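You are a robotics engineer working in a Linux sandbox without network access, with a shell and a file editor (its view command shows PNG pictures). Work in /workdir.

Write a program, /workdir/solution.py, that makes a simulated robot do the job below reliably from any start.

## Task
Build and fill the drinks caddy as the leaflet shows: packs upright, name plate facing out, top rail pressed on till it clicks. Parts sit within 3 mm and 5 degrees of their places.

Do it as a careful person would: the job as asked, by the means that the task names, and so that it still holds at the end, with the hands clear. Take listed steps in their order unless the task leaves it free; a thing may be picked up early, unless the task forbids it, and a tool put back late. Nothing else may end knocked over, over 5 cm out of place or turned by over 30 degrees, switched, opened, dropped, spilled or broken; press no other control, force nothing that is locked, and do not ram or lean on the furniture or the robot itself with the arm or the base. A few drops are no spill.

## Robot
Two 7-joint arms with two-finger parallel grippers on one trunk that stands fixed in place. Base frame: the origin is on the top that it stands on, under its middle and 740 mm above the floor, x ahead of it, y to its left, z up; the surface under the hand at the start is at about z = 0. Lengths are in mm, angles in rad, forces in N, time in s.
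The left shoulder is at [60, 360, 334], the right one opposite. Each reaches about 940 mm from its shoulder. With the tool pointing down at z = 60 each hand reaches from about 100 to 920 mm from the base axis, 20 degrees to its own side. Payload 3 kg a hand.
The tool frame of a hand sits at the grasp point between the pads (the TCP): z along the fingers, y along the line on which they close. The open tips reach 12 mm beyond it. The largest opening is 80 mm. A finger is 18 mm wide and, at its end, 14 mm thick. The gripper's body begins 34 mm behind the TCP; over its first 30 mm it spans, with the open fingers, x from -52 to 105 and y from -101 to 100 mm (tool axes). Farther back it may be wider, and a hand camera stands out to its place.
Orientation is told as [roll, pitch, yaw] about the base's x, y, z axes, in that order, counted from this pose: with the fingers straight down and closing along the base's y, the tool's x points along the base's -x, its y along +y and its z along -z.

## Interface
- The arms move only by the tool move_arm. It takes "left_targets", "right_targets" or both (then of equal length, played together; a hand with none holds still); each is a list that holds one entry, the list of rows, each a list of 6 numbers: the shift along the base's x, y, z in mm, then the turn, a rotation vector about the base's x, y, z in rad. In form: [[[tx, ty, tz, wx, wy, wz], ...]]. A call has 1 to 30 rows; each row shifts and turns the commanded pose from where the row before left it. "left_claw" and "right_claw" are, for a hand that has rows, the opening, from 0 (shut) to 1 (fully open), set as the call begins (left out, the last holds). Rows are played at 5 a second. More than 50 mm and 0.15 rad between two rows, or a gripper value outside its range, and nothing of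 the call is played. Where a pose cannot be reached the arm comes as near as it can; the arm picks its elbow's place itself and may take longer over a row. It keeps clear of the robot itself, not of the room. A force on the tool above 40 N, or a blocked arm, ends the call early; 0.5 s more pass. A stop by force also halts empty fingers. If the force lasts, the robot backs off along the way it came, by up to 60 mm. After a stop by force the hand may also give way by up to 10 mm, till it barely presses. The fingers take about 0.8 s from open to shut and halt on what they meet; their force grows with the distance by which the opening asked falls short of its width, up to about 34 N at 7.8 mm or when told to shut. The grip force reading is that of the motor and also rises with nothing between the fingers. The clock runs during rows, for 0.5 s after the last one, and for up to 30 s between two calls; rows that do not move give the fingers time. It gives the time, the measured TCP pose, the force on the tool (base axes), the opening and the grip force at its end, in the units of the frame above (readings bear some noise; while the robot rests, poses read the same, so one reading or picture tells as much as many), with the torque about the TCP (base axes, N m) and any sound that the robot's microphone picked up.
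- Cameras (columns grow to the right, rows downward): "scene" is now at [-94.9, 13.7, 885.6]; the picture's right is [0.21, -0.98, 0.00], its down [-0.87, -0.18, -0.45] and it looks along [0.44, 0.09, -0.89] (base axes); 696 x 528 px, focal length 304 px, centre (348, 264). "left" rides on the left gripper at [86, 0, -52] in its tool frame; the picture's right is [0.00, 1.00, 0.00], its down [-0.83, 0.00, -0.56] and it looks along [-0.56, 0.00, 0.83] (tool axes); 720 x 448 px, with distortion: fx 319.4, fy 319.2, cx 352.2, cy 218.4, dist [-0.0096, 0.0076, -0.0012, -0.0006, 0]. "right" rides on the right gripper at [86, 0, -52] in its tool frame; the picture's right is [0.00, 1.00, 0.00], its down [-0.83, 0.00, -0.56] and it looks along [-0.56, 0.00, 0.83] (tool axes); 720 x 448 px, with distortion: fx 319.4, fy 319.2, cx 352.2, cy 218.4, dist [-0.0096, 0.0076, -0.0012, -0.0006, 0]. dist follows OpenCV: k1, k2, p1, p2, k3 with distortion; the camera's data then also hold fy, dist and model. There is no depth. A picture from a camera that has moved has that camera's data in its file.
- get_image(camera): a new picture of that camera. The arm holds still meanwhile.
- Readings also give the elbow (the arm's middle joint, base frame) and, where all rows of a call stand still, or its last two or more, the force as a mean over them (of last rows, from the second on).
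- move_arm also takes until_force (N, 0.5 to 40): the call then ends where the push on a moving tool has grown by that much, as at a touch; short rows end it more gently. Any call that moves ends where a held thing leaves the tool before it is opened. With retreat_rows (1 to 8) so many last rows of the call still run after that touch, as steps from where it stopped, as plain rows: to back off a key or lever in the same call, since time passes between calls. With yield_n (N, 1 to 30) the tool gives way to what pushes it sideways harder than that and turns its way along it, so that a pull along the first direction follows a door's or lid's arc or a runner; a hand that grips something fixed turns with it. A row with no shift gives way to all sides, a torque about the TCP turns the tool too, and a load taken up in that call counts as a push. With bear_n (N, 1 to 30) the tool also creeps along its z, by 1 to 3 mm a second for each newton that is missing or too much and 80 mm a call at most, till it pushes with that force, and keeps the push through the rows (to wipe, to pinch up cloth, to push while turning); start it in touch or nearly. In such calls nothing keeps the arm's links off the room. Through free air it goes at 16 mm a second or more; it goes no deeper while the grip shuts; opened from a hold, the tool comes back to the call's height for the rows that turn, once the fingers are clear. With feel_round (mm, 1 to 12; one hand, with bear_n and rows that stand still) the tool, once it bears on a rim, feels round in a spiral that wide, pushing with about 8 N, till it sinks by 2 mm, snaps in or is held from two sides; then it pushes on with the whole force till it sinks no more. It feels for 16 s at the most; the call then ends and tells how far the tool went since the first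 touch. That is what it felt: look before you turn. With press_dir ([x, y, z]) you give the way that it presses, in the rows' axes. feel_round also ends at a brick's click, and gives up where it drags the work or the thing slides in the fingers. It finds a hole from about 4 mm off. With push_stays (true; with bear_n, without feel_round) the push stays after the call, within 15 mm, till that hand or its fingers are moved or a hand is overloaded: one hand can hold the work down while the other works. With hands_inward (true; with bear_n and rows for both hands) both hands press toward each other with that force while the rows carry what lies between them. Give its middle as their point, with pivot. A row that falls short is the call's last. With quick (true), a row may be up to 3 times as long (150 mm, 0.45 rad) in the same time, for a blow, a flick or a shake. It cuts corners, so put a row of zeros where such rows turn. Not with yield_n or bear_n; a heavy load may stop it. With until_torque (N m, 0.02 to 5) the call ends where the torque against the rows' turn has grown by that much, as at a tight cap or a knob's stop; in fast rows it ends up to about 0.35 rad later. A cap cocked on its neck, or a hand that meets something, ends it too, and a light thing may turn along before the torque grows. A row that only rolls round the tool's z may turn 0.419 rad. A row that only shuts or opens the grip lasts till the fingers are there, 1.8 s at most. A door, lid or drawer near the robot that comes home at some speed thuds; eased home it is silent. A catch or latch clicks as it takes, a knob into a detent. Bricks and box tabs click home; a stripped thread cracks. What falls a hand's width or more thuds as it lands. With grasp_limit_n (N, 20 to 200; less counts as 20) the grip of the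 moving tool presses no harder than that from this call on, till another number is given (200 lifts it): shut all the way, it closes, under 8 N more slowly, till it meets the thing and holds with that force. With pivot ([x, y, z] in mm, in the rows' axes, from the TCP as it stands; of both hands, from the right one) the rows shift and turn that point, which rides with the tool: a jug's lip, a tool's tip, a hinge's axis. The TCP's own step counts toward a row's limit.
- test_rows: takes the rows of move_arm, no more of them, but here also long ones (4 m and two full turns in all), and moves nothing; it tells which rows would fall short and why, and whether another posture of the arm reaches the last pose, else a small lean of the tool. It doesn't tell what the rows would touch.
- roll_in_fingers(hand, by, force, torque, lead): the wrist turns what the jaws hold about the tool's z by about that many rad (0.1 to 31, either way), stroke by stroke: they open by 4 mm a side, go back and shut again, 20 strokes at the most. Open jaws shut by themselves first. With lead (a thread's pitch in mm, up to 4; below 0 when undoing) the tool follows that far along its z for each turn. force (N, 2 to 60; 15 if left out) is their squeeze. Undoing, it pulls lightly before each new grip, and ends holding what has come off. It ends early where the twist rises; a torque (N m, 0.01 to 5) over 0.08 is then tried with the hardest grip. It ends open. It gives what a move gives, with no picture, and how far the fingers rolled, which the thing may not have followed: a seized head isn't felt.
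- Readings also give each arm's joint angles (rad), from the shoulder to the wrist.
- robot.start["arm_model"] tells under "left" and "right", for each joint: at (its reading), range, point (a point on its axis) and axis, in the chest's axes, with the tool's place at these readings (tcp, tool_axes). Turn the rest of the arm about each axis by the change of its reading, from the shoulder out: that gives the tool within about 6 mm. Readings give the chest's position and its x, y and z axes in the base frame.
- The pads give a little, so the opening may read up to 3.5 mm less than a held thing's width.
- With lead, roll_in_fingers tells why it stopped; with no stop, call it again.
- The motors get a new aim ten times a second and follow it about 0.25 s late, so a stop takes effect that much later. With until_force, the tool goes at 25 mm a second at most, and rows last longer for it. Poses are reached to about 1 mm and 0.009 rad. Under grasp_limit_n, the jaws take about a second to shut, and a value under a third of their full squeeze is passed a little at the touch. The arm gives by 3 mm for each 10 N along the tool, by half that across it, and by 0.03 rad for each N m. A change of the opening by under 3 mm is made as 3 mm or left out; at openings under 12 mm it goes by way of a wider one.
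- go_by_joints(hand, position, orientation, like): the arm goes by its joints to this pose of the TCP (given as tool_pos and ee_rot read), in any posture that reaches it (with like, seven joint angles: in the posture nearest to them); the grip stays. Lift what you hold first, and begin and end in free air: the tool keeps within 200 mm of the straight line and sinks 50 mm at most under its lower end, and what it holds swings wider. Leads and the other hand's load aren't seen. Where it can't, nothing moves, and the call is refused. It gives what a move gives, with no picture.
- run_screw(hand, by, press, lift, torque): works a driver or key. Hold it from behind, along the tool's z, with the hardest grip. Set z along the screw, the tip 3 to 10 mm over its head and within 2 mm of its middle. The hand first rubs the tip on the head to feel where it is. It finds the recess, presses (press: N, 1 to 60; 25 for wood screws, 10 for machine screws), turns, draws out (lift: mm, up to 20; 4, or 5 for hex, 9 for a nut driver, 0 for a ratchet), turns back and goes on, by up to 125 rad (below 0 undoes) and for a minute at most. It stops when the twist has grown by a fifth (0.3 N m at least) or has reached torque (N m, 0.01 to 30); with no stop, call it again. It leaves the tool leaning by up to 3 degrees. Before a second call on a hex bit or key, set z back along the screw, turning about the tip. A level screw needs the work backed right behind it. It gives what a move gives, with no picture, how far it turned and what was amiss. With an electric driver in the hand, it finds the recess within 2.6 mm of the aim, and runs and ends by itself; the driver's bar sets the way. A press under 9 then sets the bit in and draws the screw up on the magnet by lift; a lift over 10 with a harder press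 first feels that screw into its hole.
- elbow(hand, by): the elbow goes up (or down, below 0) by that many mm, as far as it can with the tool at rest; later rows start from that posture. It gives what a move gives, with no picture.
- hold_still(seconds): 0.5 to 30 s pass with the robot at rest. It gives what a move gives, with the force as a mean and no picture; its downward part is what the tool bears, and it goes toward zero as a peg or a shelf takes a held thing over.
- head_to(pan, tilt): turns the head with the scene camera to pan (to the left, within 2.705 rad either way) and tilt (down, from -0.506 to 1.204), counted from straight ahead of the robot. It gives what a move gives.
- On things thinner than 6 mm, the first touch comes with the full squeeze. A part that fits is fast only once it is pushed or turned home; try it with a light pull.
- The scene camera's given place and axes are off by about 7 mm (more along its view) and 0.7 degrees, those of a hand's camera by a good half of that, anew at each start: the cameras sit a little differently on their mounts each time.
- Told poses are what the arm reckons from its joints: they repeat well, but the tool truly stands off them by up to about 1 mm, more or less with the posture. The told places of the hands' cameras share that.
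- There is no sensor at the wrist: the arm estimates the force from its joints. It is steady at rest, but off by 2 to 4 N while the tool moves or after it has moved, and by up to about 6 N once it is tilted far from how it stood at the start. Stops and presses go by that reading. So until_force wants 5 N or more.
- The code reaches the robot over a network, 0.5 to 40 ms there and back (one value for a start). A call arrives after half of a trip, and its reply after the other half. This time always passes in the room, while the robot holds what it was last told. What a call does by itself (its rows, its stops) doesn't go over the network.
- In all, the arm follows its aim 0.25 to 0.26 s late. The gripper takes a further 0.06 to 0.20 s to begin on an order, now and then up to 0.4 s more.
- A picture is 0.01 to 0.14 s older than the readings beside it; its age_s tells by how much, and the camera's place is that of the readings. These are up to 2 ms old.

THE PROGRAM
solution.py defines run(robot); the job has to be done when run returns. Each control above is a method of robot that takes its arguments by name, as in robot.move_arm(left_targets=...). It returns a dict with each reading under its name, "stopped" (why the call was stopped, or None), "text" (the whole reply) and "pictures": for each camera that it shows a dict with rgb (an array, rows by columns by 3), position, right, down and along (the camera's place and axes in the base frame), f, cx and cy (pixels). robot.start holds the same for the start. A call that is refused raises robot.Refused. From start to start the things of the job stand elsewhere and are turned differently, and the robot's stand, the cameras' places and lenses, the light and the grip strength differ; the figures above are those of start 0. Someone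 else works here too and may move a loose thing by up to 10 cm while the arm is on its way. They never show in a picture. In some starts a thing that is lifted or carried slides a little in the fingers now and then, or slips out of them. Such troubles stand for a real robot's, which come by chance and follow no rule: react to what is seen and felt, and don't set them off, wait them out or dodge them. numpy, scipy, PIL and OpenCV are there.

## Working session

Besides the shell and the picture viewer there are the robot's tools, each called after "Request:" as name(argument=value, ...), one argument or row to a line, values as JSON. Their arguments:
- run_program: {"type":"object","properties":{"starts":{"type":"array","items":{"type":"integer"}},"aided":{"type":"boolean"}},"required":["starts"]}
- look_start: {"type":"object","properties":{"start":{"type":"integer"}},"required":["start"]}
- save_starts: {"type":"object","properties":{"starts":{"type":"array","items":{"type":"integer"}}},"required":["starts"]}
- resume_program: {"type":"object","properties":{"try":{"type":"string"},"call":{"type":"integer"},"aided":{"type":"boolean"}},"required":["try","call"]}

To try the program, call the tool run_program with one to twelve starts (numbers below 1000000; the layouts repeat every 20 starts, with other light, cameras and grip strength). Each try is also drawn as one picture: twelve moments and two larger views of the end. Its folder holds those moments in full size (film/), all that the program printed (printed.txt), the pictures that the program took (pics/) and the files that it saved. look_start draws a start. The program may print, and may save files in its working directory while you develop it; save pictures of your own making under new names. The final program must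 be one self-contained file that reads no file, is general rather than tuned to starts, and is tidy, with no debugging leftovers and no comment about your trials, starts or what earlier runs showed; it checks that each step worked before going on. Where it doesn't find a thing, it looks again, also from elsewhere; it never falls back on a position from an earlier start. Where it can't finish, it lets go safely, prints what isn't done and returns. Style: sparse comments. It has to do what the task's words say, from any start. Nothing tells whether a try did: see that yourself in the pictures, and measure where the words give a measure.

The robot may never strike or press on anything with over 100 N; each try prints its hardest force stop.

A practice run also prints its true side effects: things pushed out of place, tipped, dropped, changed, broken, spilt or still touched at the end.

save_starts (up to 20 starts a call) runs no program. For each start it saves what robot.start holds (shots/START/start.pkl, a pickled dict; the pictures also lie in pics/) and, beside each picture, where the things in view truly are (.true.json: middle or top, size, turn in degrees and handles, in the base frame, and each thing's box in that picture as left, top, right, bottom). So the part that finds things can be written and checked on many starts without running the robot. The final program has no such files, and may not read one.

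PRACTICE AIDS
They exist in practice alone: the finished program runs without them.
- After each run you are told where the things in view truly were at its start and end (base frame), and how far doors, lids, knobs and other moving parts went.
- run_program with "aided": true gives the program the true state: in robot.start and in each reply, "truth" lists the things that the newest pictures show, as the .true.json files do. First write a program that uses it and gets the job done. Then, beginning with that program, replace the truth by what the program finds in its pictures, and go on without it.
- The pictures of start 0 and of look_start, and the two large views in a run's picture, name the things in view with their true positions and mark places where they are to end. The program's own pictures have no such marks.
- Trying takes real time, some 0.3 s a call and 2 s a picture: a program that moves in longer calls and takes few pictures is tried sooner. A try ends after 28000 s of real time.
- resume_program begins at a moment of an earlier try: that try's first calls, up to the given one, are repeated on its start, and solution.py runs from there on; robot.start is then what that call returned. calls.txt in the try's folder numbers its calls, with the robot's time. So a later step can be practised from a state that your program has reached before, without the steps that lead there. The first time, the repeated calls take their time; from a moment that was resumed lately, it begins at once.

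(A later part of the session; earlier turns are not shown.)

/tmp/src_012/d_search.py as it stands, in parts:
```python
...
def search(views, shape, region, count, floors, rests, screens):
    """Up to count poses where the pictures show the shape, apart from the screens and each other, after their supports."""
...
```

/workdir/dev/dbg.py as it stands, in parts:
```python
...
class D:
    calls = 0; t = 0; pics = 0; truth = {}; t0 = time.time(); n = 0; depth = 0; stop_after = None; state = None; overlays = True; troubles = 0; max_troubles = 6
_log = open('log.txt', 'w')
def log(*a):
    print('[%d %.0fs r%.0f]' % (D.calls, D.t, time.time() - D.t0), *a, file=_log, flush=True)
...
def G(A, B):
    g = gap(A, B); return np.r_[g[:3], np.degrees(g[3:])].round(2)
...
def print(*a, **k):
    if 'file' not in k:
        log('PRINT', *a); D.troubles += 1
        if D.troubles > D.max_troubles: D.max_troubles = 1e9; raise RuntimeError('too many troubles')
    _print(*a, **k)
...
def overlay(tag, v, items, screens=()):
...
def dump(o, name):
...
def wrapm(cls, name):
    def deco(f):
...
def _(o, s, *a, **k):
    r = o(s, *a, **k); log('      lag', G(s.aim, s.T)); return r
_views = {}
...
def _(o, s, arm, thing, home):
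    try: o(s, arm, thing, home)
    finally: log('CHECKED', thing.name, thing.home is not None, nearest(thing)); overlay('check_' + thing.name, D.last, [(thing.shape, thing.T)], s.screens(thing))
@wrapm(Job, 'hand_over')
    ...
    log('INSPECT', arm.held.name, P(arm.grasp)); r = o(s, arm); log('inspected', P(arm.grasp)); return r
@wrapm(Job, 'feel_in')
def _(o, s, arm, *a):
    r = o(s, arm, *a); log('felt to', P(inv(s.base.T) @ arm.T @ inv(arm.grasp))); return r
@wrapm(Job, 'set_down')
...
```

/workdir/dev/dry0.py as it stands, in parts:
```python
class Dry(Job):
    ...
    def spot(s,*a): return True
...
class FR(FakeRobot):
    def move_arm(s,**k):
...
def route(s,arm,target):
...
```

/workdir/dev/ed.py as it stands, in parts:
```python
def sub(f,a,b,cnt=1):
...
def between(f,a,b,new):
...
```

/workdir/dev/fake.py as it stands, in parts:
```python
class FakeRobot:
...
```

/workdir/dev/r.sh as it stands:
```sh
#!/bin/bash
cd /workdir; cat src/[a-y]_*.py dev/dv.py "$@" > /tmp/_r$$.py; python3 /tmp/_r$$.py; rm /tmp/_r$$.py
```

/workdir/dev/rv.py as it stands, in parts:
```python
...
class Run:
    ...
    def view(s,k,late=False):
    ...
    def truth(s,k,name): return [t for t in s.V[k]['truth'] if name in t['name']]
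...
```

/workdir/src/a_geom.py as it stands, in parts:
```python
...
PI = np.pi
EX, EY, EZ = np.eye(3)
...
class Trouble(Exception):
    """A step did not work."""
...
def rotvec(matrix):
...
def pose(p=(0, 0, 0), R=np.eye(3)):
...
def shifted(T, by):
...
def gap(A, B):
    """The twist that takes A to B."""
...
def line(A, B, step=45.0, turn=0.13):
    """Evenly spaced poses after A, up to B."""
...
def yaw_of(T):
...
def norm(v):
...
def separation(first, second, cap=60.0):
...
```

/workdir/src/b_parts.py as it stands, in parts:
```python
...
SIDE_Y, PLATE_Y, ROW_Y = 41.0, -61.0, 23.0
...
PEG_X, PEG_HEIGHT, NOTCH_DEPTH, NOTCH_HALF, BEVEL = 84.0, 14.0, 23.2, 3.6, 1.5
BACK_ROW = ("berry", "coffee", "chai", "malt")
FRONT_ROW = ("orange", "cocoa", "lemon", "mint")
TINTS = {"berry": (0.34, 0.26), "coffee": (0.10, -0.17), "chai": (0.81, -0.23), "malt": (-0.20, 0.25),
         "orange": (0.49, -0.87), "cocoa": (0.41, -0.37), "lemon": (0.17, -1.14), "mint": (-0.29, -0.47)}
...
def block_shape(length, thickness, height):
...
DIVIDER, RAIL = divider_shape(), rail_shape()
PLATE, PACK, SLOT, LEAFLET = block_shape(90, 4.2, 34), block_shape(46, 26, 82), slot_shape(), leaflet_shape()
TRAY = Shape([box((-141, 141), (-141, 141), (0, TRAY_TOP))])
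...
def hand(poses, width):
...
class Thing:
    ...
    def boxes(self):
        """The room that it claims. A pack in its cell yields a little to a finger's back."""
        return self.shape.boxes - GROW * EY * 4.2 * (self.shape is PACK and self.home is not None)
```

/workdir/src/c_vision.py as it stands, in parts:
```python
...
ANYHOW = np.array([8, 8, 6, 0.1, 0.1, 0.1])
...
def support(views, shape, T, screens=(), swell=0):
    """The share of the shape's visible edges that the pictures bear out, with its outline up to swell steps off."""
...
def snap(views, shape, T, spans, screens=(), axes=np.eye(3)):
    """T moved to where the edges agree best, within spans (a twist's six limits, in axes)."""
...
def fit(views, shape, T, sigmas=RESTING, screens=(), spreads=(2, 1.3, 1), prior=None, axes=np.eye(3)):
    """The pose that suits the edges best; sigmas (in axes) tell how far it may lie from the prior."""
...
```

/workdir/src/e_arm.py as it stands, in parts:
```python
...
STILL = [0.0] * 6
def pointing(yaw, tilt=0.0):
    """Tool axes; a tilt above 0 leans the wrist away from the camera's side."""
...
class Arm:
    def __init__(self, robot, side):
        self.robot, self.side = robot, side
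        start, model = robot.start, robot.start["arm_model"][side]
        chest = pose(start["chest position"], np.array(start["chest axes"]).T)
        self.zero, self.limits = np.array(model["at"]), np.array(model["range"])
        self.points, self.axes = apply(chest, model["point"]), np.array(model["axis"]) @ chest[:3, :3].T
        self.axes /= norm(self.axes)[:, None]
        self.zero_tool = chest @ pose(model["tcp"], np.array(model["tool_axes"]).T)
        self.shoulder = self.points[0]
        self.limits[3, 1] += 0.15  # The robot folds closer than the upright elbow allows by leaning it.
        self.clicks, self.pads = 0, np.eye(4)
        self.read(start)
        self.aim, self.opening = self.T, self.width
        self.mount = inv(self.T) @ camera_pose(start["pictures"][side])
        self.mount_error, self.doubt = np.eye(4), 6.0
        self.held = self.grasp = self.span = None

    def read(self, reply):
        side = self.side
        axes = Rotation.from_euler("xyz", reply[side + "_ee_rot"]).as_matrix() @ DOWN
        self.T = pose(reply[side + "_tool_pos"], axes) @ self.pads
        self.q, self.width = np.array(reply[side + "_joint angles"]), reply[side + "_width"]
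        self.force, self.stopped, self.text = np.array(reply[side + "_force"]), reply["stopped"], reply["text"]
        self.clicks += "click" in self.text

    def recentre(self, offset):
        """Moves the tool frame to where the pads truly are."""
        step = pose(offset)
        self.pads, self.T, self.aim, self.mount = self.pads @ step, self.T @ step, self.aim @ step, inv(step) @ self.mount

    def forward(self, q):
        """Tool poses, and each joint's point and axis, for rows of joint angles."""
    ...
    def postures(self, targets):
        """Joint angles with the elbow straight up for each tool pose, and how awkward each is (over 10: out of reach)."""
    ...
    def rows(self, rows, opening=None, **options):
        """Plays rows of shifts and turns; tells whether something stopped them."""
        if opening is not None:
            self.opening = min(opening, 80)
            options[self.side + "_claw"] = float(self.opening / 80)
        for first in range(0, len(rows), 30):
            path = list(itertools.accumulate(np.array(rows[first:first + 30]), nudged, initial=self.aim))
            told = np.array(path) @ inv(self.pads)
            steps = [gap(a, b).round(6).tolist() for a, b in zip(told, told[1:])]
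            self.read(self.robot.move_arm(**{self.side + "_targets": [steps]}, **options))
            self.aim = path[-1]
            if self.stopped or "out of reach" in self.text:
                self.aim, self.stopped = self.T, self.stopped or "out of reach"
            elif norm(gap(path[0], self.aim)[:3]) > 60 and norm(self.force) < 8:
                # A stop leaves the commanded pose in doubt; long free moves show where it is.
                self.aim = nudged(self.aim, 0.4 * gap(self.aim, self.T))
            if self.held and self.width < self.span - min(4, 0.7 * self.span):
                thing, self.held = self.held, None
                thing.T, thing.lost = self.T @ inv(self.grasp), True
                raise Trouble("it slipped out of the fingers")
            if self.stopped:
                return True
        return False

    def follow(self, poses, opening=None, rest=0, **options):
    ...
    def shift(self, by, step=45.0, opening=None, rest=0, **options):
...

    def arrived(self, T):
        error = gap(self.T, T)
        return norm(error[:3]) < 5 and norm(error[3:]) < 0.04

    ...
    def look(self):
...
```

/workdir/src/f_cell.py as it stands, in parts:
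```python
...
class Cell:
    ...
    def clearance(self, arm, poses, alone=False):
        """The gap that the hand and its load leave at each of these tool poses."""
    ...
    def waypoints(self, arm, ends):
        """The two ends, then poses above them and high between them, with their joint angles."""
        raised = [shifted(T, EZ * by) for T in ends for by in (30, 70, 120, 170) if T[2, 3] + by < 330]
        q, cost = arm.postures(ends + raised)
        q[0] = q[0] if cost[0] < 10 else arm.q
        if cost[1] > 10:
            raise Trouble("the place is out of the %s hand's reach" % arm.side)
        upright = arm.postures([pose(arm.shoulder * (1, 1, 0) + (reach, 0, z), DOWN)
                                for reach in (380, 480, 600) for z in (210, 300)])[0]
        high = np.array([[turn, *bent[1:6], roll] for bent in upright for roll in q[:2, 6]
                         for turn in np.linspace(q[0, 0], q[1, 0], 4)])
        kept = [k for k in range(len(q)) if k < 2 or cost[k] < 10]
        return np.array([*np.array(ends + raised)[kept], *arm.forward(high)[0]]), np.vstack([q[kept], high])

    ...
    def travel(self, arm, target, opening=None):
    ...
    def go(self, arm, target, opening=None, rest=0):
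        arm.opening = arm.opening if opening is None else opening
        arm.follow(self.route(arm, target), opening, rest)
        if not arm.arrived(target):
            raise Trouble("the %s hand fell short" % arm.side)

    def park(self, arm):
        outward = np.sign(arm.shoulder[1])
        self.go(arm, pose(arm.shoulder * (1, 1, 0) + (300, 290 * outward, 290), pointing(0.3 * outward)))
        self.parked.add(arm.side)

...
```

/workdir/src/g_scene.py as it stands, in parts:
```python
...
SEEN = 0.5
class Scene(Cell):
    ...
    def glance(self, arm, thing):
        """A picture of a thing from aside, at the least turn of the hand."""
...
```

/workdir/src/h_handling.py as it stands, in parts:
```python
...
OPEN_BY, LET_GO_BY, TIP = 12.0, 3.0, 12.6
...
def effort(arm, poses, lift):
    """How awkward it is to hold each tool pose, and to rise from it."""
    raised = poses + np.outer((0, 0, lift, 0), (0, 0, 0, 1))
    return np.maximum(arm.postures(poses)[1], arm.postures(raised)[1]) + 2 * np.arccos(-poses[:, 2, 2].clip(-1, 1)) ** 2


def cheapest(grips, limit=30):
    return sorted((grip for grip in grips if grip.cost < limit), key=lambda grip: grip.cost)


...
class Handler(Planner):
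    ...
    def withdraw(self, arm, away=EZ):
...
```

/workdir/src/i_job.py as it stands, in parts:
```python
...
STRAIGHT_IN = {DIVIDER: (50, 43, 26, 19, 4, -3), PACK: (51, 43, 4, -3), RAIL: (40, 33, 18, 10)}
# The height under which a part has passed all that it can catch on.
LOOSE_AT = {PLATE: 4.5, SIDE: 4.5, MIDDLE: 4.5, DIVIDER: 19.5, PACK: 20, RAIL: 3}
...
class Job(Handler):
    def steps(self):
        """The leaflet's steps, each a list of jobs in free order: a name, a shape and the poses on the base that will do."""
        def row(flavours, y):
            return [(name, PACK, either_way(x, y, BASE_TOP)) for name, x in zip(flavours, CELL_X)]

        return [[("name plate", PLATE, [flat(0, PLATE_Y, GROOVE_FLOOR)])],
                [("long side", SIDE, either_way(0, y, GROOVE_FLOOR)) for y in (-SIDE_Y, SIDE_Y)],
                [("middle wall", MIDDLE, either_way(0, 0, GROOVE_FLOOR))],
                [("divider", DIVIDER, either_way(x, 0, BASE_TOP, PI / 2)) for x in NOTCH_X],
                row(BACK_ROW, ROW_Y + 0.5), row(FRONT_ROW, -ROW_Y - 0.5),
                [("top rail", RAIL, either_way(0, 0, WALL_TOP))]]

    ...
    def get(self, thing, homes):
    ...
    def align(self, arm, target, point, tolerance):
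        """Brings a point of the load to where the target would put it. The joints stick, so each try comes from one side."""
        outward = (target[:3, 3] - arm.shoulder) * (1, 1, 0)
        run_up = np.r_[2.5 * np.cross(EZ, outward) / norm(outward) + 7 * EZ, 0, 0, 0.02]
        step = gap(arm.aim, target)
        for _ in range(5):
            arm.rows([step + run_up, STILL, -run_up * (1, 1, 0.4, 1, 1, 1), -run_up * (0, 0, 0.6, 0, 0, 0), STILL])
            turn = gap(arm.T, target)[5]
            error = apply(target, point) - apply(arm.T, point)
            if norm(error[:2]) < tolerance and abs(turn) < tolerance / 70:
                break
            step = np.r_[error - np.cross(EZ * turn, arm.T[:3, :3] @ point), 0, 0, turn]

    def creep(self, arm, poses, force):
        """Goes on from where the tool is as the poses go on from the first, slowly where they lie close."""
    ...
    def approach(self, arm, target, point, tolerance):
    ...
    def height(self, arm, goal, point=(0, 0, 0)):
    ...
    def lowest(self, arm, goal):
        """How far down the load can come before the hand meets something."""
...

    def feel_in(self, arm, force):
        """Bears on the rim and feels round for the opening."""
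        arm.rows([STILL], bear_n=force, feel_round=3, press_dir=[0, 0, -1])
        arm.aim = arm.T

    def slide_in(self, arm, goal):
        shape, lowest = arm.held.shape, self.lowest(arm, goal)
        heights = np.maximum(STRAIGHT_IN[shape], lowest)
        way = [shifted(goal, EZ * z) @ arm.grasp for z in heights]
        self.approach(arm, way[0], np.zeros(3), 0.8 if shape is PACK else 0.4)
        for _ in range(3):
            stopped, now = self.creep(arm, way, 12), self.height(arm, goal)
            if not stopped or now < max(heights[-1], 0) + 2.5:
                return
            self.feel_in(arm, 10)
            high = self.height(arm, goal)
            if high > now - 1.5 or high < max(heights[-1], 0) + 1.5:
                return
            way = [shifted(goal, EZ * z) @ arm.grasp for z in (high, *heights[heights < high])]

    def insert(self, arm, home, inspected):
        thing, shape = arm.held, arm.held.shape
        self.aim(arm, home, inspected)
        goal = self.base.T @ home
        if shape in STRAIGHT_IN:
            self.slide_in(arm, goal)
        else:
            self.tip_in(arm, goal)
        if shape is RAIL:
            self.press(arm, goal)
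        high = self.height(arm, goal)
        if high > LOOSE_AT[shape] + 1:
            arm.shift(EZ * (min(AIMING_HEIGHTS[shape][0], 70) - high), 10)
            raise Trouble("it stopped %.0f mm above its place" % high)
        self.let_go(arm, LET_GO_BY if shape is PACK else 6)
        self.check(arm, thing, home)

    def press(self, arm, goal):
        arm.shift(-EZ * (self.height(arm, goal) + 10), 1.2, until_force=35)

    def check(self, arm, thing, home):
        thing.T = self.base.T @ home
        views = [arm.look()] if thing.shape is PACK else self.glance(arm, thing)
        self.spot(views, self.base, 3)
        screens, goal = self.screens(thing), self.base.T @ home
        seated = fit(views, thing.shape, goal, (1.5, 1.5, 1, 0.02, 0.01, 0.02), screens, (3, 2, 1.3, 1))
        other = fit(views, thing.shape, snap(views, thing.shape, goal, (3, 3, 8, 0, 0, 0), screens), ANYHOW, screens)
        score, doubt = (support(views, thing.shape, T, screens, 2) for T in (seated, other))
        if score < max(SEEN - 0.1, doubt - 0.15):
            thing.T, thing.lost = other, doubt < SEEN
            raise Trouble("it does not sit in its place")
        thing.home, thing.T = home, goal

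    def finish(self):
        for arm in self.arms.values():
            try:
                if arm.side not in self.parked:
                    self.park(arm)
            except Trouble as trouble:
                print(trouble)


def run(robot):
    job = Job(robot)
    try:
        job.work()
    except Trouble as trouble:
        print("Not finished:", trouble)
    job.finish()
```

```bash
cd /workdir && ls runs/017_start31/ | grep "o06[2356]\|o07[15]"; python3 dev/om.py runs/017_start31 62 71 -c 2 -b "(180,0,900,672)"; sed -n '/^\[25[2-6] /p;/^\[29[0-3] /p' runs/017_start31/log.txt | cut -c1-330
```

```text
o062_grasp_berry.jpg
o062_spot_base.jpg
o063_check_berry.jpg
o063_spot_base.jpg
o065_grasp_berry.jpg
o065_spot_base.jpg
o066_check_berry.jpg
o066_spot_base.jpg
o071_grasp_berry.jpg
o071_spot_base.jpg
o075_check_coffee.jpg
o075_spot_base.jpg
[252 564s r1011]     move_arm r 7 {'until_force': 10} p [347.7, 262.6, 152.9] F [0.5, 0.6, 0.8] w 25.2 gf 39.6  
[252 564s r1011]       lag [ 0.62 -0.32  0.02 -0.15  0.    0.06]
[252 564s r1011] align from [-0.62  0.32 -7.02  0.15 -0.   -0.06]
[253 565s r1014]     move_arm r 5 {} p [347.9, 263.1, 145.7] F [-0.7, -0.8, 0.3] w 25.2 gf 38.6  
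[253 565s r1014]       lag [ 0.82  0.18 -0.18 -0.15  0.    0.06]
[254 567s r1016]     move_arm r 5 {} p [347.3, 262.6, 146.3] F [0.0, 0.4, -1.1] w 25.2 gf 39.5  
[254 567s r1016]       lag [ 1.04 -0.35  0.23 -0.15  0.    0.11]
[254 567s r1016] align to [-0.22  0.32 -0.42  0.15 -0.   -0.06]
[255 568s r1021]     move_arm r 17 {'until_force': 12} p [347.5, 263.2, 140.0] F [0.4, 1.2, -0.7] w 25.2 gf 38.6 STOP in row 7 (right hand): touch 
[255 568s r1021]       lag [0. 0. 0. 0. 0. 0.]
[255 568s r1021] crept to [-84.1  23.9  63.1   0.   -0.2   0.2]
[256 588s r1079]     move_arm r 1 {'bear_n': 10, 'feel_round': 3, 'press_dir': [0, 0, -1]} p [351.2, 267.2, 94.6] F [-2.5, 2.6, 5.4] w 25.2 gf 39.0  the right tool went since the first touch: [4.1, 4.0, 0.1]
[256 588s r1079]       lag [  3.71   4.04 -45.41   0.55   0.35   1.29]
[256 588s r1079] felt to [-89.2  26.7  17.7  -0.4   0.4   1.5]
[256 588s r1079] let go berry on base [-89.2  26.7  17.7  -0.4   0.4   1.5]
[290 652s r1209]     move_arm r 7 {'until_force': 10} p [347.0, 259.5, 146.9] F [0.7, 1.0, -0.7] w 44.8 gf 38.1  
[290 652s r1209]       lag [-0.3  -0.31 -1.23  0.1  -0.38 -0.59]
[290 652s r1209] align from [ 0.3   0.31 -5.77 -0.1   0.38  0.59]
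[291 654s r1211]     move_arm r 5 {} p [347.8, 259.6, 139.4] F [1.4, 0.8, -1.0] w 44.8 gf 38.8  
[291 654s r1211]       lag [ 0.49 -0.21 -1.73  0.03 -0.09 -0.2 ]
[291 654s r1211] align to [-0.49  0.21  1.73 -0.03  0.09  0.2 ]
[292 656s r1218]     move_arm r 17 {'until_force': 12} p [347.3, 259.8, 136.6] F [2.2, 1.0, -1.1] w 44.8 gf 38.8 STOP in row 7 (right hand): touch 
[292 656s r1218]       lag [0. 0. 0. 0. 0. 0.]
[292 656s r1218] crept to [-84.   23.7  64.5   0.2   0.   -0.1]
[293 663s r1238]     move_arm r 1 {'bear_n': 10, 'feel_round': 3, 'press_dir': [0, 0, -1]} p [347.1, 264.1, 90.6] F [0.8, 0.4, 1.0] w 44.8 gf 38.6 STOP in row 1 (right hand): it sank and bears again, or is held from two sides the right tool went since the first touch: [-0.6, 3.4, -45.8]
[293 663s r1238]       lag [0. 0. 0. 0. 0. 0.]
[293 663s r1238] felt to [-88.4  22.6  18.5  -0.2   0.1  -0.1]
[293 663s r1238] let go berry on base [-88.4  22.6  18.5  -0.2   0.1  -0.1]
```

View /workdir/v/m.png

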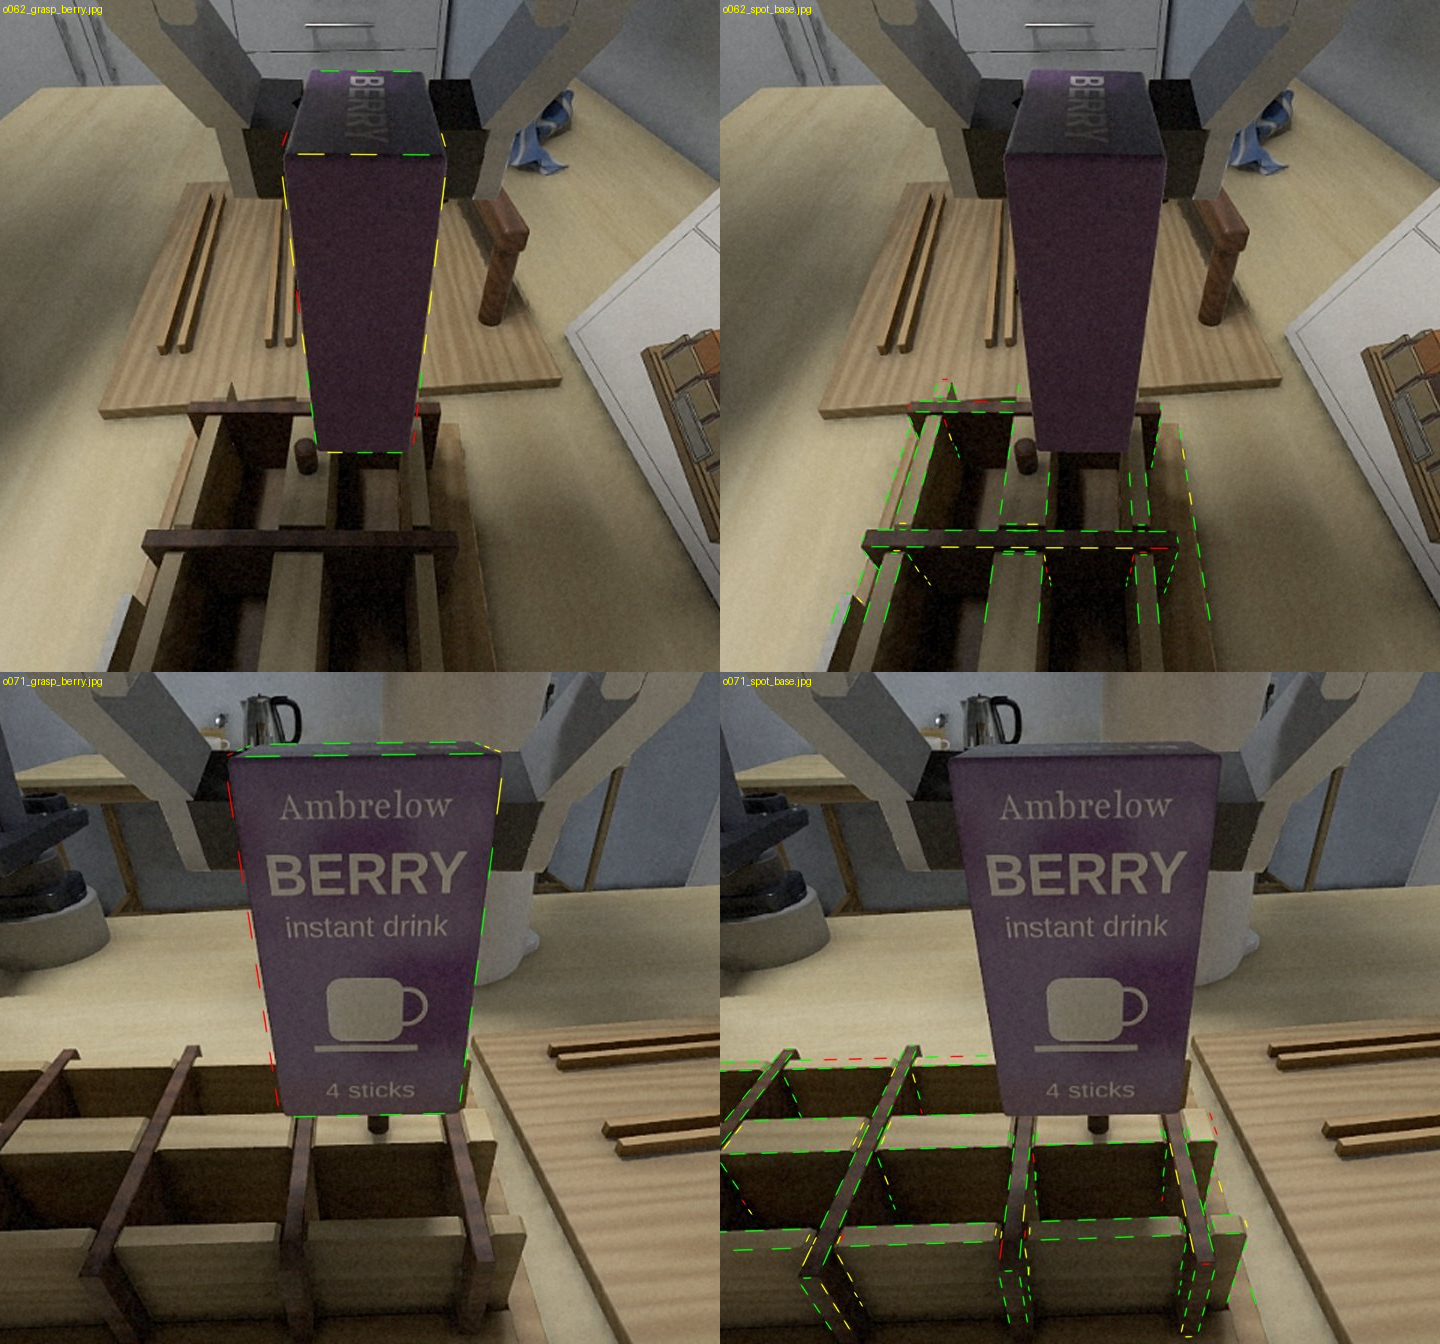

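```bash
cd /workdir && cat dev/evg.py; cat > /tmp/t.py <<'E'
R=Run('runs/017_start31'); print(R.truth(62,'berry'))
import re
items=[]
for d in ('runs/017_start30','runs/017_start31','runs/017_start25'):
    R=Run(d)
    for l in open(d+'/log.txt'):
        m=re.search(r'grasp (\w+) pic (\d+)',l)
        if m and m[1] in TINTS:
            k=int(m[2]); v=R.view(k); nxt=R.V.get(k+1)
            g=re.search(r' at \[(.*?)\]',l); p=np.array(g[1].split(),float); T=pose(p[:3],Rotation.from_euler('xyz',p[3:],degrees=True).as_matrix())
            items.append((d,k,m[1],v,T))
pickle.dump([(d,k,n,T) for d,k,n,v,T in items],open('/tmp/pk.pkl','wb'))
# free fit of the three sizes
for d,k,n,v,T in items:
    best=[]
    for a in (0,.3,.6,.9,1.2,1.5):
        S=block_shape(46-a,26-a,82-a); U=T@pose(EZ*a/2); ax=v.tool[:3,:3]
        U=fit([v],S,snap([v],S,U,(2.5,1,1,0,0.01,0),axes=ax),(3,1.5,1,0.003,0.02,0.01),axes=ax)
        best.append((support([v],S,U),(ax.T@(U@pose(-EZ*a/2)@pose(EZ*41)-T@pose(EZ*41))[:3,3])[0]))
    print(d[-2:],k,n,'w%.0f'%v.info['width'],np.array(best)[:,0].round(2),np.array(best)[:,1].round(1))
E
dev/r.sh dev/rv.py /tmp/t.py
```

```text
import re
np.set_printoptions(precision=1,suppress=True,linewidth=200)
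NAMES={'name plate':'name','long side':'long','middle wall':'thick','divider':'dark','top rail':'rail'}
def gcases():
    for d in sorted(glob.glob('runs/01[12]_start*')+glob.glob('runs/0[12][5-9]_start*')):
        if not os.path.exists(d+'/views.pkl'): continue
        R=Run(d); first=None
        for k in sorted(R.V):
            v=R.V[k]
            if not v['held']: first=None; continue
            if first is None: first=v['grasp']
            sh=[t[1] for t in R.things(k) if t[0]==v['held']][0]
            V=R.view(k); V.arm.held=Thing(v['held'],sh,None); V.arm.grasp=first
            tr=R.truth(k,NAMES.get(v['held'],v['held']))
            if tr: yield d,k,V,first,min(tr,key=lambda t:norm(t['centre']-V.tool[:3,3]))
def gevaluate(f,limit=2.2):
    errs=[]; t0=time.time()
    for d,k,V,g,t in GCASES:
        V.arm.grasp=g; ok=f(V.arm,V); T=V.tool@inv(V.arm.grasp); sh=V.arm.held.shape
        e=(apply(T,(sh.lo+sh.hi)/2)-t['centre']); tilt=np.degrees(np.arccos(min(1,T[2,2]))); errs.append(np.r_[e@V.tool[:3,:3],tilt-t['tilt']])
        if not ok or norm(e)>limit or abs(tilt-t['tilt'])>1.8: print(d[5:],k,V.arm.side,V.arm.held.name,ok,'err',e,'tilt %.1f vs %d'%(tilt,t['tilt']),'sup %.2f'%support([V],sh,T,swell=2))
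    print(len(errs),'rms',np.sqrt(np.median(np.square(errs),0)).round(2).tolist(),'%.1fs each'%((time.time()-t0)/len(errs)))
GCASES=list(gcases())
[{'name': 'berry drink pack', 'centre': [346.0, 261.0, 152.0], 'size': [46.0, 26.0, 82.0], 'yaw': -95.0, 'tilt': 1, 'foot_top_z': [111.0, 193.0]}]
30 24 cocoa w25 [0.86 0.9  0.9  0.87 0.85 0.8 ] [-0.4 -0.   0.4  0.9  1.3  1.7]
30 55 chai w25 [0.85 0.91 0.94 0.94 0.84 0.79] [-0.4  0.1  0.4  0.8  1.2  1.5]
30 71 malt w45 [0.84 0.84 0.84 0.85 0.82 0.72] [-2.  -1.6 -0.9 -0.4  0.2  1.2]
30 74 chai w25 [0.81 0.89 0.89 0.92 0.92 0.92] [-0.6 -0.2  0.9  1.3  1.7  2. ]
30 77 coffee w25 [0.69 0.75 0.8  0.82 0.89 0.88] [-0.5  0.2  0.6  0.9  1.5  2.2]
30 80 berry w25 [0.81 0.73 0.79 0.86 0.88 0.84] [-0.1  0.4  1.   1.3  1.5  1.8]
30 83 mint w25 [0.85 0.85 0.85 0.86 0.8  0.69] [-0.1  0.6  1.2  1.7  1.4  2.1]
30 86 lemon w25 [0.88 0.89 0.88 0.85 0.78 0.7 ] [-0.9 -0.5  0.1  0.6  1.   1.5]
30 89 cocoa w25 [0.73 0.79 0.88 0.88 0.87 0.81] [-0.1  0.   0.5  1.1  1.4  2.7]
30 92 orange w25 [0.86 0.88 0.89 0.88 0.88 0.85] [-0.7 -0.3  0.2  1.1  1.5  1.8]
31 24 berry w25 [0.83 0.84 0.87 0.87 0.74 0.78] [-0.7  0.1  0.7  1.4  1.3  2. ]
31 52 mint w25 [0.55 0.65 0.81 0.84 0.84 0.67] [-0.2  0.3  0.5  0.8  1.3  2.4]
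31 62 berry w25 [0.51 0.74 0.76 0.81 0.9  0.64] [0.3 0.4 1.1 1.5 1.7 1.4]
31 65 berry w45 [0.69 0.76 0.71 0.79 0.7  0.64] [-0.1 -0.4  0.9  1.3  0.5  0.8]
31 68 berry w45 [0.76 0.64 0.75 0.71 0.72 0.69] [-1.6  1.   0.   0.2  0.8  1.3]
31 70 berry w45 [0.6  0.65 0.64 0.68 0.76 0.71] [ 0.1 -0.   0.5  1.   1.3  1.2]
31 71 berry w45 [0.62 0.65 0.68 0.71 0.76 0.71] [-0.1  0.4  0.8  1.3  1.7  0.7]
31 74 coffee w25 [0.74 0.66 0.67 0.82 0.77 0.62] [-0.5  0.1  0.8  0.5  1.  -0.5]
31 77 coffee w25 [0.8  0.8  0.8  0.84 0.76 0.6 ] [-2.5 -1.5  0.5  0.9  1.1 -2.1]
31 80 chai w25 [0.64 0.74 0.8  0.84 0.86 0.82] [-0.1  0.4  0.8  1.3  1.7  2. ]
31 83 malt w25 [0.79 0.76 0.82 0.85 0.86 0.84] [-0.1  0.2  0.9  1.4  1.8  2.1]
31 86 orange w45 [0.69 0.7  0.75 0.75 0.78 0.82] [-0.1  0.3  0.8  1.2  1.7  2.1]
31 89 cocoa w25 [0.73 0.77 0.78 0.8  0.82 0.83] [0.1 0.6 1.1 1.6 2.  2.3]
31 93 lemon w25 [0.83 0.86 0.87 0.86 0.83 0.74] [-0.4 -0.   0.5  0.8  1.5  1.9]
31 96 mint w25 [0.73 0.79 0.82 0.85 0.85 0.83] [-0.1  0.3  0.8  1.2  1.7  2.1]
25 24 berry w45 [0.66 0.66 0.68 0.73 0.75 0.86] [-0.   0.5  1.   1.5  2.   2.1]
25 27 cocoa w25 [0.84 0.86 0.79 0.78 0.75 0.67] [-0.1  0.7  0.7  1.4  1.9  2.3]
```

```bash
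cd /workdir && cp -r src /tmp/src_017 && cat > /tmp/e.py <<'E'
from ed import *
sub('b_parts.py','block_shape(46, 26, 82)','block_shape(45.3, 25.3, 82)')
sub('b_parts.py','GROW * EY * 4.2','GROW * EY * 4.4')
f='e_arm.py'
sub(f,'self.limits[3, 1] += 0.15','self.limits[3, 1] += 0.06')
sub(f,'self.clicks += "click" in self.text','self.clicks += "click" in self.text or "snap" in self.text')
sub(f,"""    def recentre(self, offset):""","""    def call(self, control, **arguments):
        try:
            self.read(getattr(self.robot, control)(**arguments))
        except self.robot.Refused as refusal:
            raise Trouble("the %s arm refused: %s" % (self.side, refusal))

    def recentre(self, offset):""")
sub(f,'self.read(self.robot.move_arm(**{self.side + "_targets": [steps]}, **options))','self.call("move_arm", **{self.side + "_targets": [steps]}, **options)')
f='f_cell.py'
sub(f,"""        raised = [shifted(T, EZ * by) for T in ends for by in (30, 70, 120, 170) if T[2, 3] + by < 330]
""","""        raised = [shifted(T, EZ * by + arm.outward(T) * out) for T in ends
                  for by, out in ((30, 0), (70, 0), (120, 0), (170, 0), (50, 50), (120, 80)) if T[2, 3] + by < 330]
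""")
sub(f,"if k < 2 or cost[k] < 10]","if k < 2 or (cost[k] < 10 and q[k, 3] < max(2.95, q[:2, 3].max() - 0.02))]")
between(f,"        arm.follow(self.route(arm, target), opening, rest)","    def park(","""        for _ in range(3):
            arm.follow(self.route(arm, target), opening, rest)
            if arm.arrived(target):
                return
            if arm.stopped == "out of reach":
                self.unfold(arm)
            elif arm.stopped:
                raise Trouble("the %s hand met something" % arm.side)
            arm.aim = arm.T
        raise Trouble("the %s hand fell short" % arm.side)

    def unfold(self, arm):
        \"\"\"Frees an arm that has leant its elbow too far.\"\"\"
        way = line(arm.T, shifted(arm.T, 45 * arm.outward(arm.T) + 10 * EZ), 15)
        if self.clearance(arm, way).min() > 5:
            arm.follow(way)
        arm.call("elbow", hand=arm.side, by=200)

""")
sub('e_arm.py',"""    def arrived(self, T):""","""    def outward(self, T):
        away = (T[:3, 3] - self.shoulder) * (1, 1, 0)
        return away / norm(away)

    def arrived(self, T):""")
f='h_handling.py'
between(f,"    raised = poses + np.outer","def cheapest","""    costs = [arm.postures(poses + np.outer((0, 0, up, 0), (0, 0, 0, 1)))[1] for up in np.linspace(0, lift, 2 + (lift > 70))]
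    return np.max(costs, 0) + 2 * np.arccos(-poses[:, 2, 2].clip(-1, 1)) ** 2


""")
f='i_job.py'
sub(f,"row(BACK_ROW, ROW_Y + 0.5), row(FRONT_ROW, -ROW_Y - 0.5)","row(BACK_ROW, ROW_Y), row(FRONT_ROW, -ROW_Y)")
sub(f,"""        outward = (target[:3, 3] - arm.shoulder) * (1, 1, 0)
        run_up = np.r_[2.5 * np.cross(EZ, outward) / norm(outward) + 7 * EZ, 0, 0, 0.02]
""","""        run_up = np.r_[2.5 * np.cross(EZ, arm.outward(target)) + 7 * EZ, 0, 0, 0.02]
""")
between(f,"    def feel_in(","    def insert(",'''    def rock(self, arm, across):
        """Bears lightly on the notches and moves to and fro, which lines up the walls."""
        strokes = ((0, 1.5), (1.7, 0.2), (-3.4, 0.2), (4.2, 0.3), (-5, 0.3), (2.5, 0.5))
        rows = [np.r_[(across * aside - EZ * down) / 2, 0, 0, 0] for aside, down in strokes for _ in range(2)]
        arm.rows(rows + [STILL], until_force=22)

    def slide_in(self, arm, goal):
        """Lowers the load straight into its place; where it lands on a rim, tries a little to the sides."""
        shape = arm.held.shape
        heights = np.maximum(STRAIGHT_IN[shape], self.lowest(arm, goal))
        depthwise = (goal @ arm.grasp)[:3, 0] * (1, 1, 0)
        depthwise /= norm(depthwise)

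        def descend(aside, heights):
            stopped = self.creep(arm, [shifted(goal, EZ * z + aside) @ arm.grasp for z in heights], 12)
            return not stopped or self.height(arm, goal) < max(heights[-1], 0) + 2.5

        for aside in np.outer(SIDE_STEPS[shape], depthwise):
            start = shifted(goal, EZ * heights[0] + aside) @ arm.grasp
            self.approach(arm, start, np.zeros(3), 0.6 if shape is PACK else 0.4)
            if descend(aside, heights):
                return
            if shape is DIVIDER and self.height(arm, goal) < NOTCH_DEPTH + 2:
                self.rock(arm, goal[:3, 1])
                high = self.height(arm, goal)
                descend(aside, [high, *heights[heights < high], heights[-1]])
                return
            if self.height(arm, goal) < heights[1] - 3:
                return
            arm.shift(EZ * 6, rest=1)

''')
sub(f,"# The height under which","""# Where else to try, along the camera's line of sight, in which a picture tells least.
SIDE_STEPS = {DIVIDER: (0, 1.8, -1.8), PACK: (0, 2.5, -2.5), RAIL: (0, 1.6, -1.6)}
# The height under which""")
between(f,"    def press(","    def finish(",'''    def press(self, arm, goal):
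        """Pushes the rail home; it has to be heard to click."""
        clicks = arm.clicks
        for force in (33, 38):
            if self.height(arm, goal) < PEG_HEIGHT - 1:
                arm.shift(-EZ * (self.height(arm, goal) + 12), 1.2, until_force=force)
            if arm.clicks > clicks:
                return
        arm.shift(EZ * 40, 10)
        raise Trouble("it did not click")

    def tamp(self, arm, thing):
        """Pushes a part that stands high in its place down with the shut fingers."""
        top = thing.middle * (1, 1, 0) + EZ * (thing.T[2, 3] + thing.shape.hi[2] + TIP)
        poses = [pose(top + 12 * EZ, pointing(yaw_of(thing.T) + k * PI / 4, tilt)) for k in range(8) for tilt in (0, -0.3, 0.3)]
        obstacles, sunk = self.obstacles([thing]), -EZ * (12 + thing.T[2, 3] - self.base.T[2, 3] - thing.home[2, 3])
        for T, cost in sorted(zip(poses, effort(arm, np.array(poses), 0)), key=lambda pair: pair[1]):
            if cost < 10 and separation(hand([T, shifted(T, sunk)], 0), obstacles, 1) > -1:
                self.travel(arm, T, 0)
                arm.shift(sunk - 4 * EZ, 2, until_force=12)
                return self.withdraw(arm)

    def sits(self, views, thing, home):
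        """Tells whether the pictures show the thing in its place; if not, notes where they show it."""
        shape, screens, goal = thing.shape, self.screens(thing), self.base.T @ home
        seated = fit(views, shape, goal, (1.5, 1.5, 1, 0.02, 0.01, 0.02), screens, (3, 2, 1.3, 1))
        other = fit(views, shape, snap(views, shape, shifted(goal, 6 * EZ), (3, 3, 12, 0, 0, 0), screens), ANYHOW, screens)
        score, doubt = (support(views, shape, T, screens, 2) for T in (seated, other))
        error = gap(goal, other)
        near = norm(error[:2]) < 3.5 and abs(error[2]) < 2.2 and norm(error[3:]) < 0.07
        if score > max(SEEN - 0.1, doubt - 0.15) or (near and doubt > SEEN - 0.1):
            thing.T = goal
            return True
        thing.T, thing.lost = other, doubt < SEEN
        return False

    def check(self, arm, thing, home):
        """Looks whether a part sits in its place, a second time from aside before believing that it does not."""
        thing.T = self.base.T @ home
        for attempt in range(3):
            views = [arm.look()] if thing.shape is PACK and not attempt else self.glance(arm, thing)
            self.spot(views, self.base, 3)
            thing.lost = False
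            if self.sits(views, thing, home):
                thing.home = home
                return
            error = gap(self.base.T @ home, thing.T)
            if attempt == 1 and not thing.lost and norm(error[:2]) < 4 and 2 < error[2] < LOOSE_AT[thing.shape] + 2:
                self.tamp(arm, thing, error[2])
                thing.T = self.base.T @ home
        raise Trouble("it does not sit in its place")

''')
sub(f,"def tamp(self, arm, thing):","def tamp(self, arm, thing, high):")
sub(f,"-EZ * (12 + thing.T[2, 3] - self.base.T[2, 3] - thing.home[2, 3])","-EZ * (12 + high)")
E
PYTHONPATH=dev python3 /tmp/e.py && cat dev/ed.py && python3 - <<'E'
s=open('/workdir/dev/dbg.py').read()
s=s.replace("""@wrapm(Job, 'feel_in')
def _(o, s, arm, *a):
    r = o(s, arm, *a); log('felt to',""","""@wrapm(Job, 'unfold')
def _(o, s, arm): log('UNFOLD', arm.q); o(s, arm); log('unfolded', arm.q)
@wrapm(Job, 'tamp')
def _(o, s, arm, thing, high): log('TAMP', thing.name, high); o(s, arm, thing, high)
@wrapm(Job, 'sits')
def _(o, s, views, thing, home):
    r = o(s, views, thing, home); log('sits', thing.name, r, 'pic', views[0].pic, 'lost', thing.lost, G(s.base.T @ home, thing.T)); overlay('sits_' + thing.name, views[0], [(thing.shape, thing.T)], s.screens(thing)); return r
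@wrapm(Job, 'rock')
def _(o, s, arm, *a):
    r = o(s, arm, *a); log('ROCKED to',""")
s=s.replace("""; overlay('check_' + thing.name, D.last, [(thing.shape, thing.T)], s.screens(thing))""","")
s=s.replace("""r = o(s, *a, **k); log('      lag', G(s.aim, s.T)); return r""","""r = o(s, *a, **k); log('      lag', G(s.aim, s.T), 'q', s.q); return r""")
s=s.replace("max_troubles = 6","max_troubles = 10")
open('/workdir/dev/dbg.py','w').write(s)
s=open('/workdir/dev/dry0.py').read()
open('/workdir/dev/dry0.py','w').write(s)
E
(OMP_NUM_THREADS=1 N="(5,2,18,12,0)" dev/r.sh dev/fake.py dev/dry0.py dev/dry.py | uniq > /tmp/d1.txt &  OMP_NUM_THREADS=1 N="(6,8,13,1,3)" dev/r.sh dev/fake.py dev/dry0.py dev/dry.py | uniq > /tmp/d2.txt; wait); cat /tmp/d1.txt /tmp/d2.txt
```

```text
def sub(f,a,b,cnt=1):
    f='/workdir/src/'+f; s=open(f).read(); assert a in s,(f,a); open(f,'w').write(s.replace(a,b,cnt))
def between(f,a,b,new):
    f='/workdir/src/'+f; s=open(f).read(); i=s.index(a); j=s.index(b,i+1) if b else len(s); open(f,'w').write(s[:i]+new+s[j:])
Still running in the background as job /tmp/bash_jobs.1000/14ae5db3412b (pid 6687).
```

```bash
cd /workdir && cat > /tmp/e.py <<'E'
from ed import *
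f='i_job.py'
between(f,"            if shape is DIVIDER and self.height(arm, goal) < NOTCH_DEPTH + 2:","    def insert(","""            if shape is DIVIDER and self.height(arm, goal) < NOTCH_DEPTH + 2:
                self.rock(arm, goal[:3, 1])
                high = self.height(arm, goal)
                if descend(aside, [high, *heights[heights < high], heights[-1]]):
                    return
            high = self.height(arm, goal)
            if high < LOOSE_AT[shape] + 1:
                return
            arm.shift(EZ * (heights[0] - high), 8, rest=1)

""")
sub(f,"DIVIDER: (0, 1.8, -1.8)","DIVIDER: (0, 1.5, -1.5)")
E
PYTHONPATH=dev python3 /tmp/e.py; sleep 120; cat /tmp/d1.txt /tmp/d2.txt
```

```text
5 rows 2224 94s coc(0.2;c2)>asidenam(0.6;c5)>0.6;1 lon/L(0.8,x-84;c9)>0.8;0 lon/L(0.6,x-28;c5)>0.6;0 mid/L(0.2;c4)>0.2;0 div(0.4;c3)>0.4;0 div(0.8;c9)>0.8;0 min(0.2;c1)>asidediv(0.4;c3)>0.4;0 div(0.6;c11)>0.6;0 cha(0.2;c1)>asidecof(0.2;c0)>asidediv/L(0.2;c9)>0.2;0 cha(0.0;c1)>0.0;0 mal(0.0;c1)>0.0;0 cof(0.0;c0)>0.0;0 ber(0.4;c1)>0.4;0 lem(0.2;c7)<H0,0>>0.2;0 min(0.2;c4)>0.2;2 coc(0.2;c1)>0.2;0 ora(0.4;c9)<H0,0>>0.2;0 top/L(0.4;c1)>0.4;0 
2 rows 1990 82s coc/L(0.2;c0)>asidenam(0.4;c4)>0.4;0 lon/L(0.6;c5)>0.6;0 lon/L(0.6,x-84;c7)>0.6;0 mid/L(0.2;c3)>0.2;0 div/L(0.2;c5)>0.2;0 div(0.8;c10)>0.8;0 min(0.2;c0)>asidediv/L(0.2;c4)>0.2;0 div(0.2;c3)>0.2;0 cha(0.2;c0)>asidediv(0.8;c9)>0.8;1 ber(0.6;c2)>0.6;0 cof(0.2;c1)>0.2;0 cha(0.0;c0)>0.0;0 mal(0.0;c1)>0.0;0 ora(0.2;c1)>0.2;0 coc(0.0;c0)>0.0;0 lem(0.2;c0)>0.2;0 min(0.0;c1)>0.0;0 top/L(0.2;c1)>0.2;0 
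NO WAY right None [ 568. -400.  108.] [-0.199  0.    -0.98 ] -> [ 318. -295.   77.] [-0.    -0.371 -0.929] q [[-0.075  0.344  0.     2.216 -0.021  0.782 -0.059]
 [ 0.305 -0.061  0.     2.978 -0.843  0.494 -0.464]] room [ 12.   6.  34.  34.  34.  34. -16. -46.  55.  31.  55.  55.  55.  55.]
name plate: the right hand has no clear way
divider: no grip suits it
FAIL the divider would not go in
18 rows 966 60s coc(0.2;c1)>asidenam(0.2,x-32;c8)>0.2;1 lon/L(0.6,x-28;c5)>0.6;0 lon/L(0.8,x-84;c7)>0.8;0 mid/L(0.2;c3)>0.2;0 div(0.2;c4)>0.2;1 div(0.4;c2)>0.4;0 div(0.8;c8)>0.8;0 min(0.0;c1)>asidediv/L(0.4;c5)>0.4;0 
12 rows 2259 97s ber/L(0.0;c0)>asidenam(0.6,x32;c12)<H0,0>>0.8;0 lon/L(0.6,x-84;c5)>0.6;0 lon/L(0.6;c2)>0.6;0 mid/L(0.2,x-56;c5)>0.2;1 div/L(0.4;c5)>0.4;0 div(0.2;c3)>0.2;0 div(0.4;c3)>0.4;0 cha(0.2;c0)>asidediv/L(0.4;c4)>0.4;0 coc/L(0.2;c0)>asidediv/L(0.2;c5)>0.2;1 mal/L(0.4;c3)>0.4;0 cha/L(0.6;c3)>0.6;0 cof/L(0.4;c1)>0.4;0 ber/L(0.2;c1)>0.2;0 min/L(0.6;c4)>0.6;0 lem(0.2;c9)<H0,0>>0.6;1 coc/L(0.6;c2)>0.6;0 ora/L(0.6;c10)>asideora(0.2;c3)>0.2;1 top/L(0.6;c3)>0.6;0 
0 rows 1887 66s nam(0.8,x32;c7)>0.8;1 lon/L(0.6,x-84;c6)>0.6;0 lon/L(0.6;c2)>0.6;0 mid/L(0.2;c3)>0.2;0 div(0.4;c3)>0.4;0 div(0.4;c2)>0.4;0 div(0.4;c3)>0.4;0 div(0.2;c1)>0.2;0 ora(0.2;c0)>asidediv(0.4;c2)>0.4;0 ber(0.4;c7)<H0,0>>0.4;1 cof/L(0.4;c1)>0.4;0 cha/L(0.2;c1)>0.2;0 mal/L(0.2;c1)>0.2;0 ora/L(0.4;c3)>0.4;1 coc/L(0.4;c2)>0.4;1 lem(0.2;c6)<H0,0>>0.4;0 min/L(0.2;c1)>0.2;0 top/L(0.4;c1)>0.4;0 
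```

```bash
cd /workdir && cat /tmp/d2.txt; cat > /tmp/t.py <<'E'
import inspect as I
r=FakeRobot(5); a=Arm(r,'right')
def solve(a,T,q0,q3):
    q=q0.copy()
    for s in np.linspace(q0[2],q3,12):
        q[2]=s
        for _ in range(8):
            U,points,axes=a.forward(q[None]); e=np.r_[(T[:3,3]-U[0,:3,3])/300,rotvec(T[:3,:3]@U[0,:3,:3].T)]
            J=np.c_[np.cross(axes[0],U[0,:3,3]-points[0])/300,axes[0]]; J[2]=0
            q+=J@np.linalg.solve(J.T@J+1e-4*np.eye(6),e)
    return q
for name,T in [('stuck',pose((305.6,-335.8,78.1),Rotation.from_euler('xyz',[-179.8,21.6,-93.4],degrees=True).as_matrix()))]+[('r%d z%d t%.1f y%.1f'%(x,z,t,y),pose((60+x,-360,z),pointing(y,t))) for x,z,t,y in ((280,80,0,0),(260,80,0,0),(260,110,0,0),(240,60,0,0),(260,80,.2,PI/2),(240,80,.4,PI/2),(240,110,.6,PI/2),(200,80,.6,PI/2),(220,80,.2,0))]:
    q=a.postures([T])[0][0]
    print(name,q.round(2),[tuple(solve(a,T,q,s)[[3]].round(2).tolist())[0] for s in (-1.4,-1,-.6,-.3,.3,.6,1,1.4)])
E
dev/r.sh dev/rv.py dev/fake.py /tmp/t.py; grep -h "out of reach" runs/01[0-7]*/log.txt | cut -c1-260 | head
```

```text
stuck [ 0.1  -0.13  0.    3.06  1.24  0.39 -2.6 ] [3.17, 3.11, 3.08, 3.07, 3.06, 3.05, 3.05, 3.04]
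r280 z80 t0.0 y0.0 [-0.   -0.08  0.    3.08 -0.    0.14  0.  ] [3.02, 3.06, 3.07, 3.08, 3.08, 3.07, 3.06, 3.02]
r260 z80 t0.0 y0.0 [-0.   -0.13  0.    3.14 -0.    0.13  0.  ] [3.05, 3.09, 3.12, 3.14, 3.14, 3.12, 3.09, 3.05]
r260 z110 t0.0 y0.0 [-0.   -0.32  0.    3.16 -0.    0.3  -0.  ] [3.05, 3.1, 3.13, 3.15, 3.15, 3.13, 3.1, 3.05]
r240 z60 t0.0 y0.0 [ 0.   -0.03  0.    3.18  0.   -0.01 -0.  ] [3.12, 3.12, 3.15, 3.16, 3.16, 3.15, 3.12, 3.12]
r260 z80 t0.2 y1.6 [-0.1  -0.12  0.    3.07 -0.88  0.26 -0.8 ] [3.01, 3.04, 3.05, 3.06, 3.08, 3.1, 3.13, 3.11]
r240 z80 t0.4 y1.6 [ 0.05 -0.15  0.    3.07 -1.07  0.46 -0.5 ] [3.03, 3.05, 3.06, 3.07, 3.08, 3.09, 3.13, 3.16]
r240 z110 t0.6 y1.6 [ 0.26 -0.25  0.    3.06 -0.93  0.75 -0.49] [2.99, 3.02, 3.04, 3.05, 3.07, 3.08, 3.11, 3.12]
r200 z80 t0.6 y1.6 [ 0.27 -0.18  0.    3.13 -1.06  0.67 -0.3 ] [3.08, 3.1, 3.11, 3.12, 3.13, 3.15, 3.17, 3.21]
r220 z80 t0.2 y0.0 [-0.   -0.2   0.    3.14 -0.    0.4  -0.  ] [3.07, 3.11, 3.13, 3.14, 3.14, 3.13, 3.11, 3.07]
[78 159s r271]     move_arm r 25 {} p [306.0, -334.3, 78.9] F [0.6, -1.2, -1.4] w 3.5 gf 33.4  right hand out of reach, approached as far as the arm can: row 1 (row 1: joint 4 at its end (1 is at the shoulder); short by 29.0 mm and 0.0 rad)
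[79 161s r275]     move_arm r 21 {} p [306.9, -333.8, 82.0] F [1.3, 1.2, -0.7] w 3.5 gf 33.1  right hand out of reach, approached as far as the arm can: row 1 (row 1: joint 4 at its end (1 is at the shoulder); short by 27.0 mm and 0.0 rad)
[80 162s r280]     move_arm r 21 {} p [308.6, -334.5, 85.4] F [0.4, -0.4, -1.4] w 3.5 gf 32.9  right hand out of reach, approached as far as the arm can: row 1 (row 1: joint 4 at its end (1 is at the shoulder); short by 27.0 mm and 0.0 rad)
[81 164s r285]     move_arm r 20 {} p [310.0, -334.3, 89.5] F [1.7, 1.6, -0.3] w 3.5 gf 32.9  right hand out of reach, approached as far as the arm can: row 1 (row 1: joint 4 at its end (1 is at the shoulder); short by 25.0 mm and 0.0 rad)
[82 166s r290]     move_arm r 20 {} p [311.0, -334.8, 96.2] F [0.4, 0.9, -2.1] w 3.5 gf 32.9  right hand out of reach, approached as far as the arm can: row 1 (row 1: joint 4 at its end (1 is at the shoulder); short by 24.0 mm and 0.0 rad)
[83 168s r293]     move_arm r 20 {} p [312.9, -335.2, 105.1] F [-0.3, 2.0, -0.6] w 3.5 gf 32.9  right hand out of reach, approached as far as the arm can: row 1 (row 1: joint 4 at its end (1 is at the shoulder); short by 21.0 mm and 0.0 rad)
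[84 169s r296]     move_arm r 17 {} p [315.5, -332.1, 157.8] F [-0.2, 2.4, -0.7] w 3.5 gf 33.1  right hand out of reach, approached as far as the arm can: row 2 (row 2: the arm would meet the robot's body; short by 18.0 mm and 0.017 rad)
```

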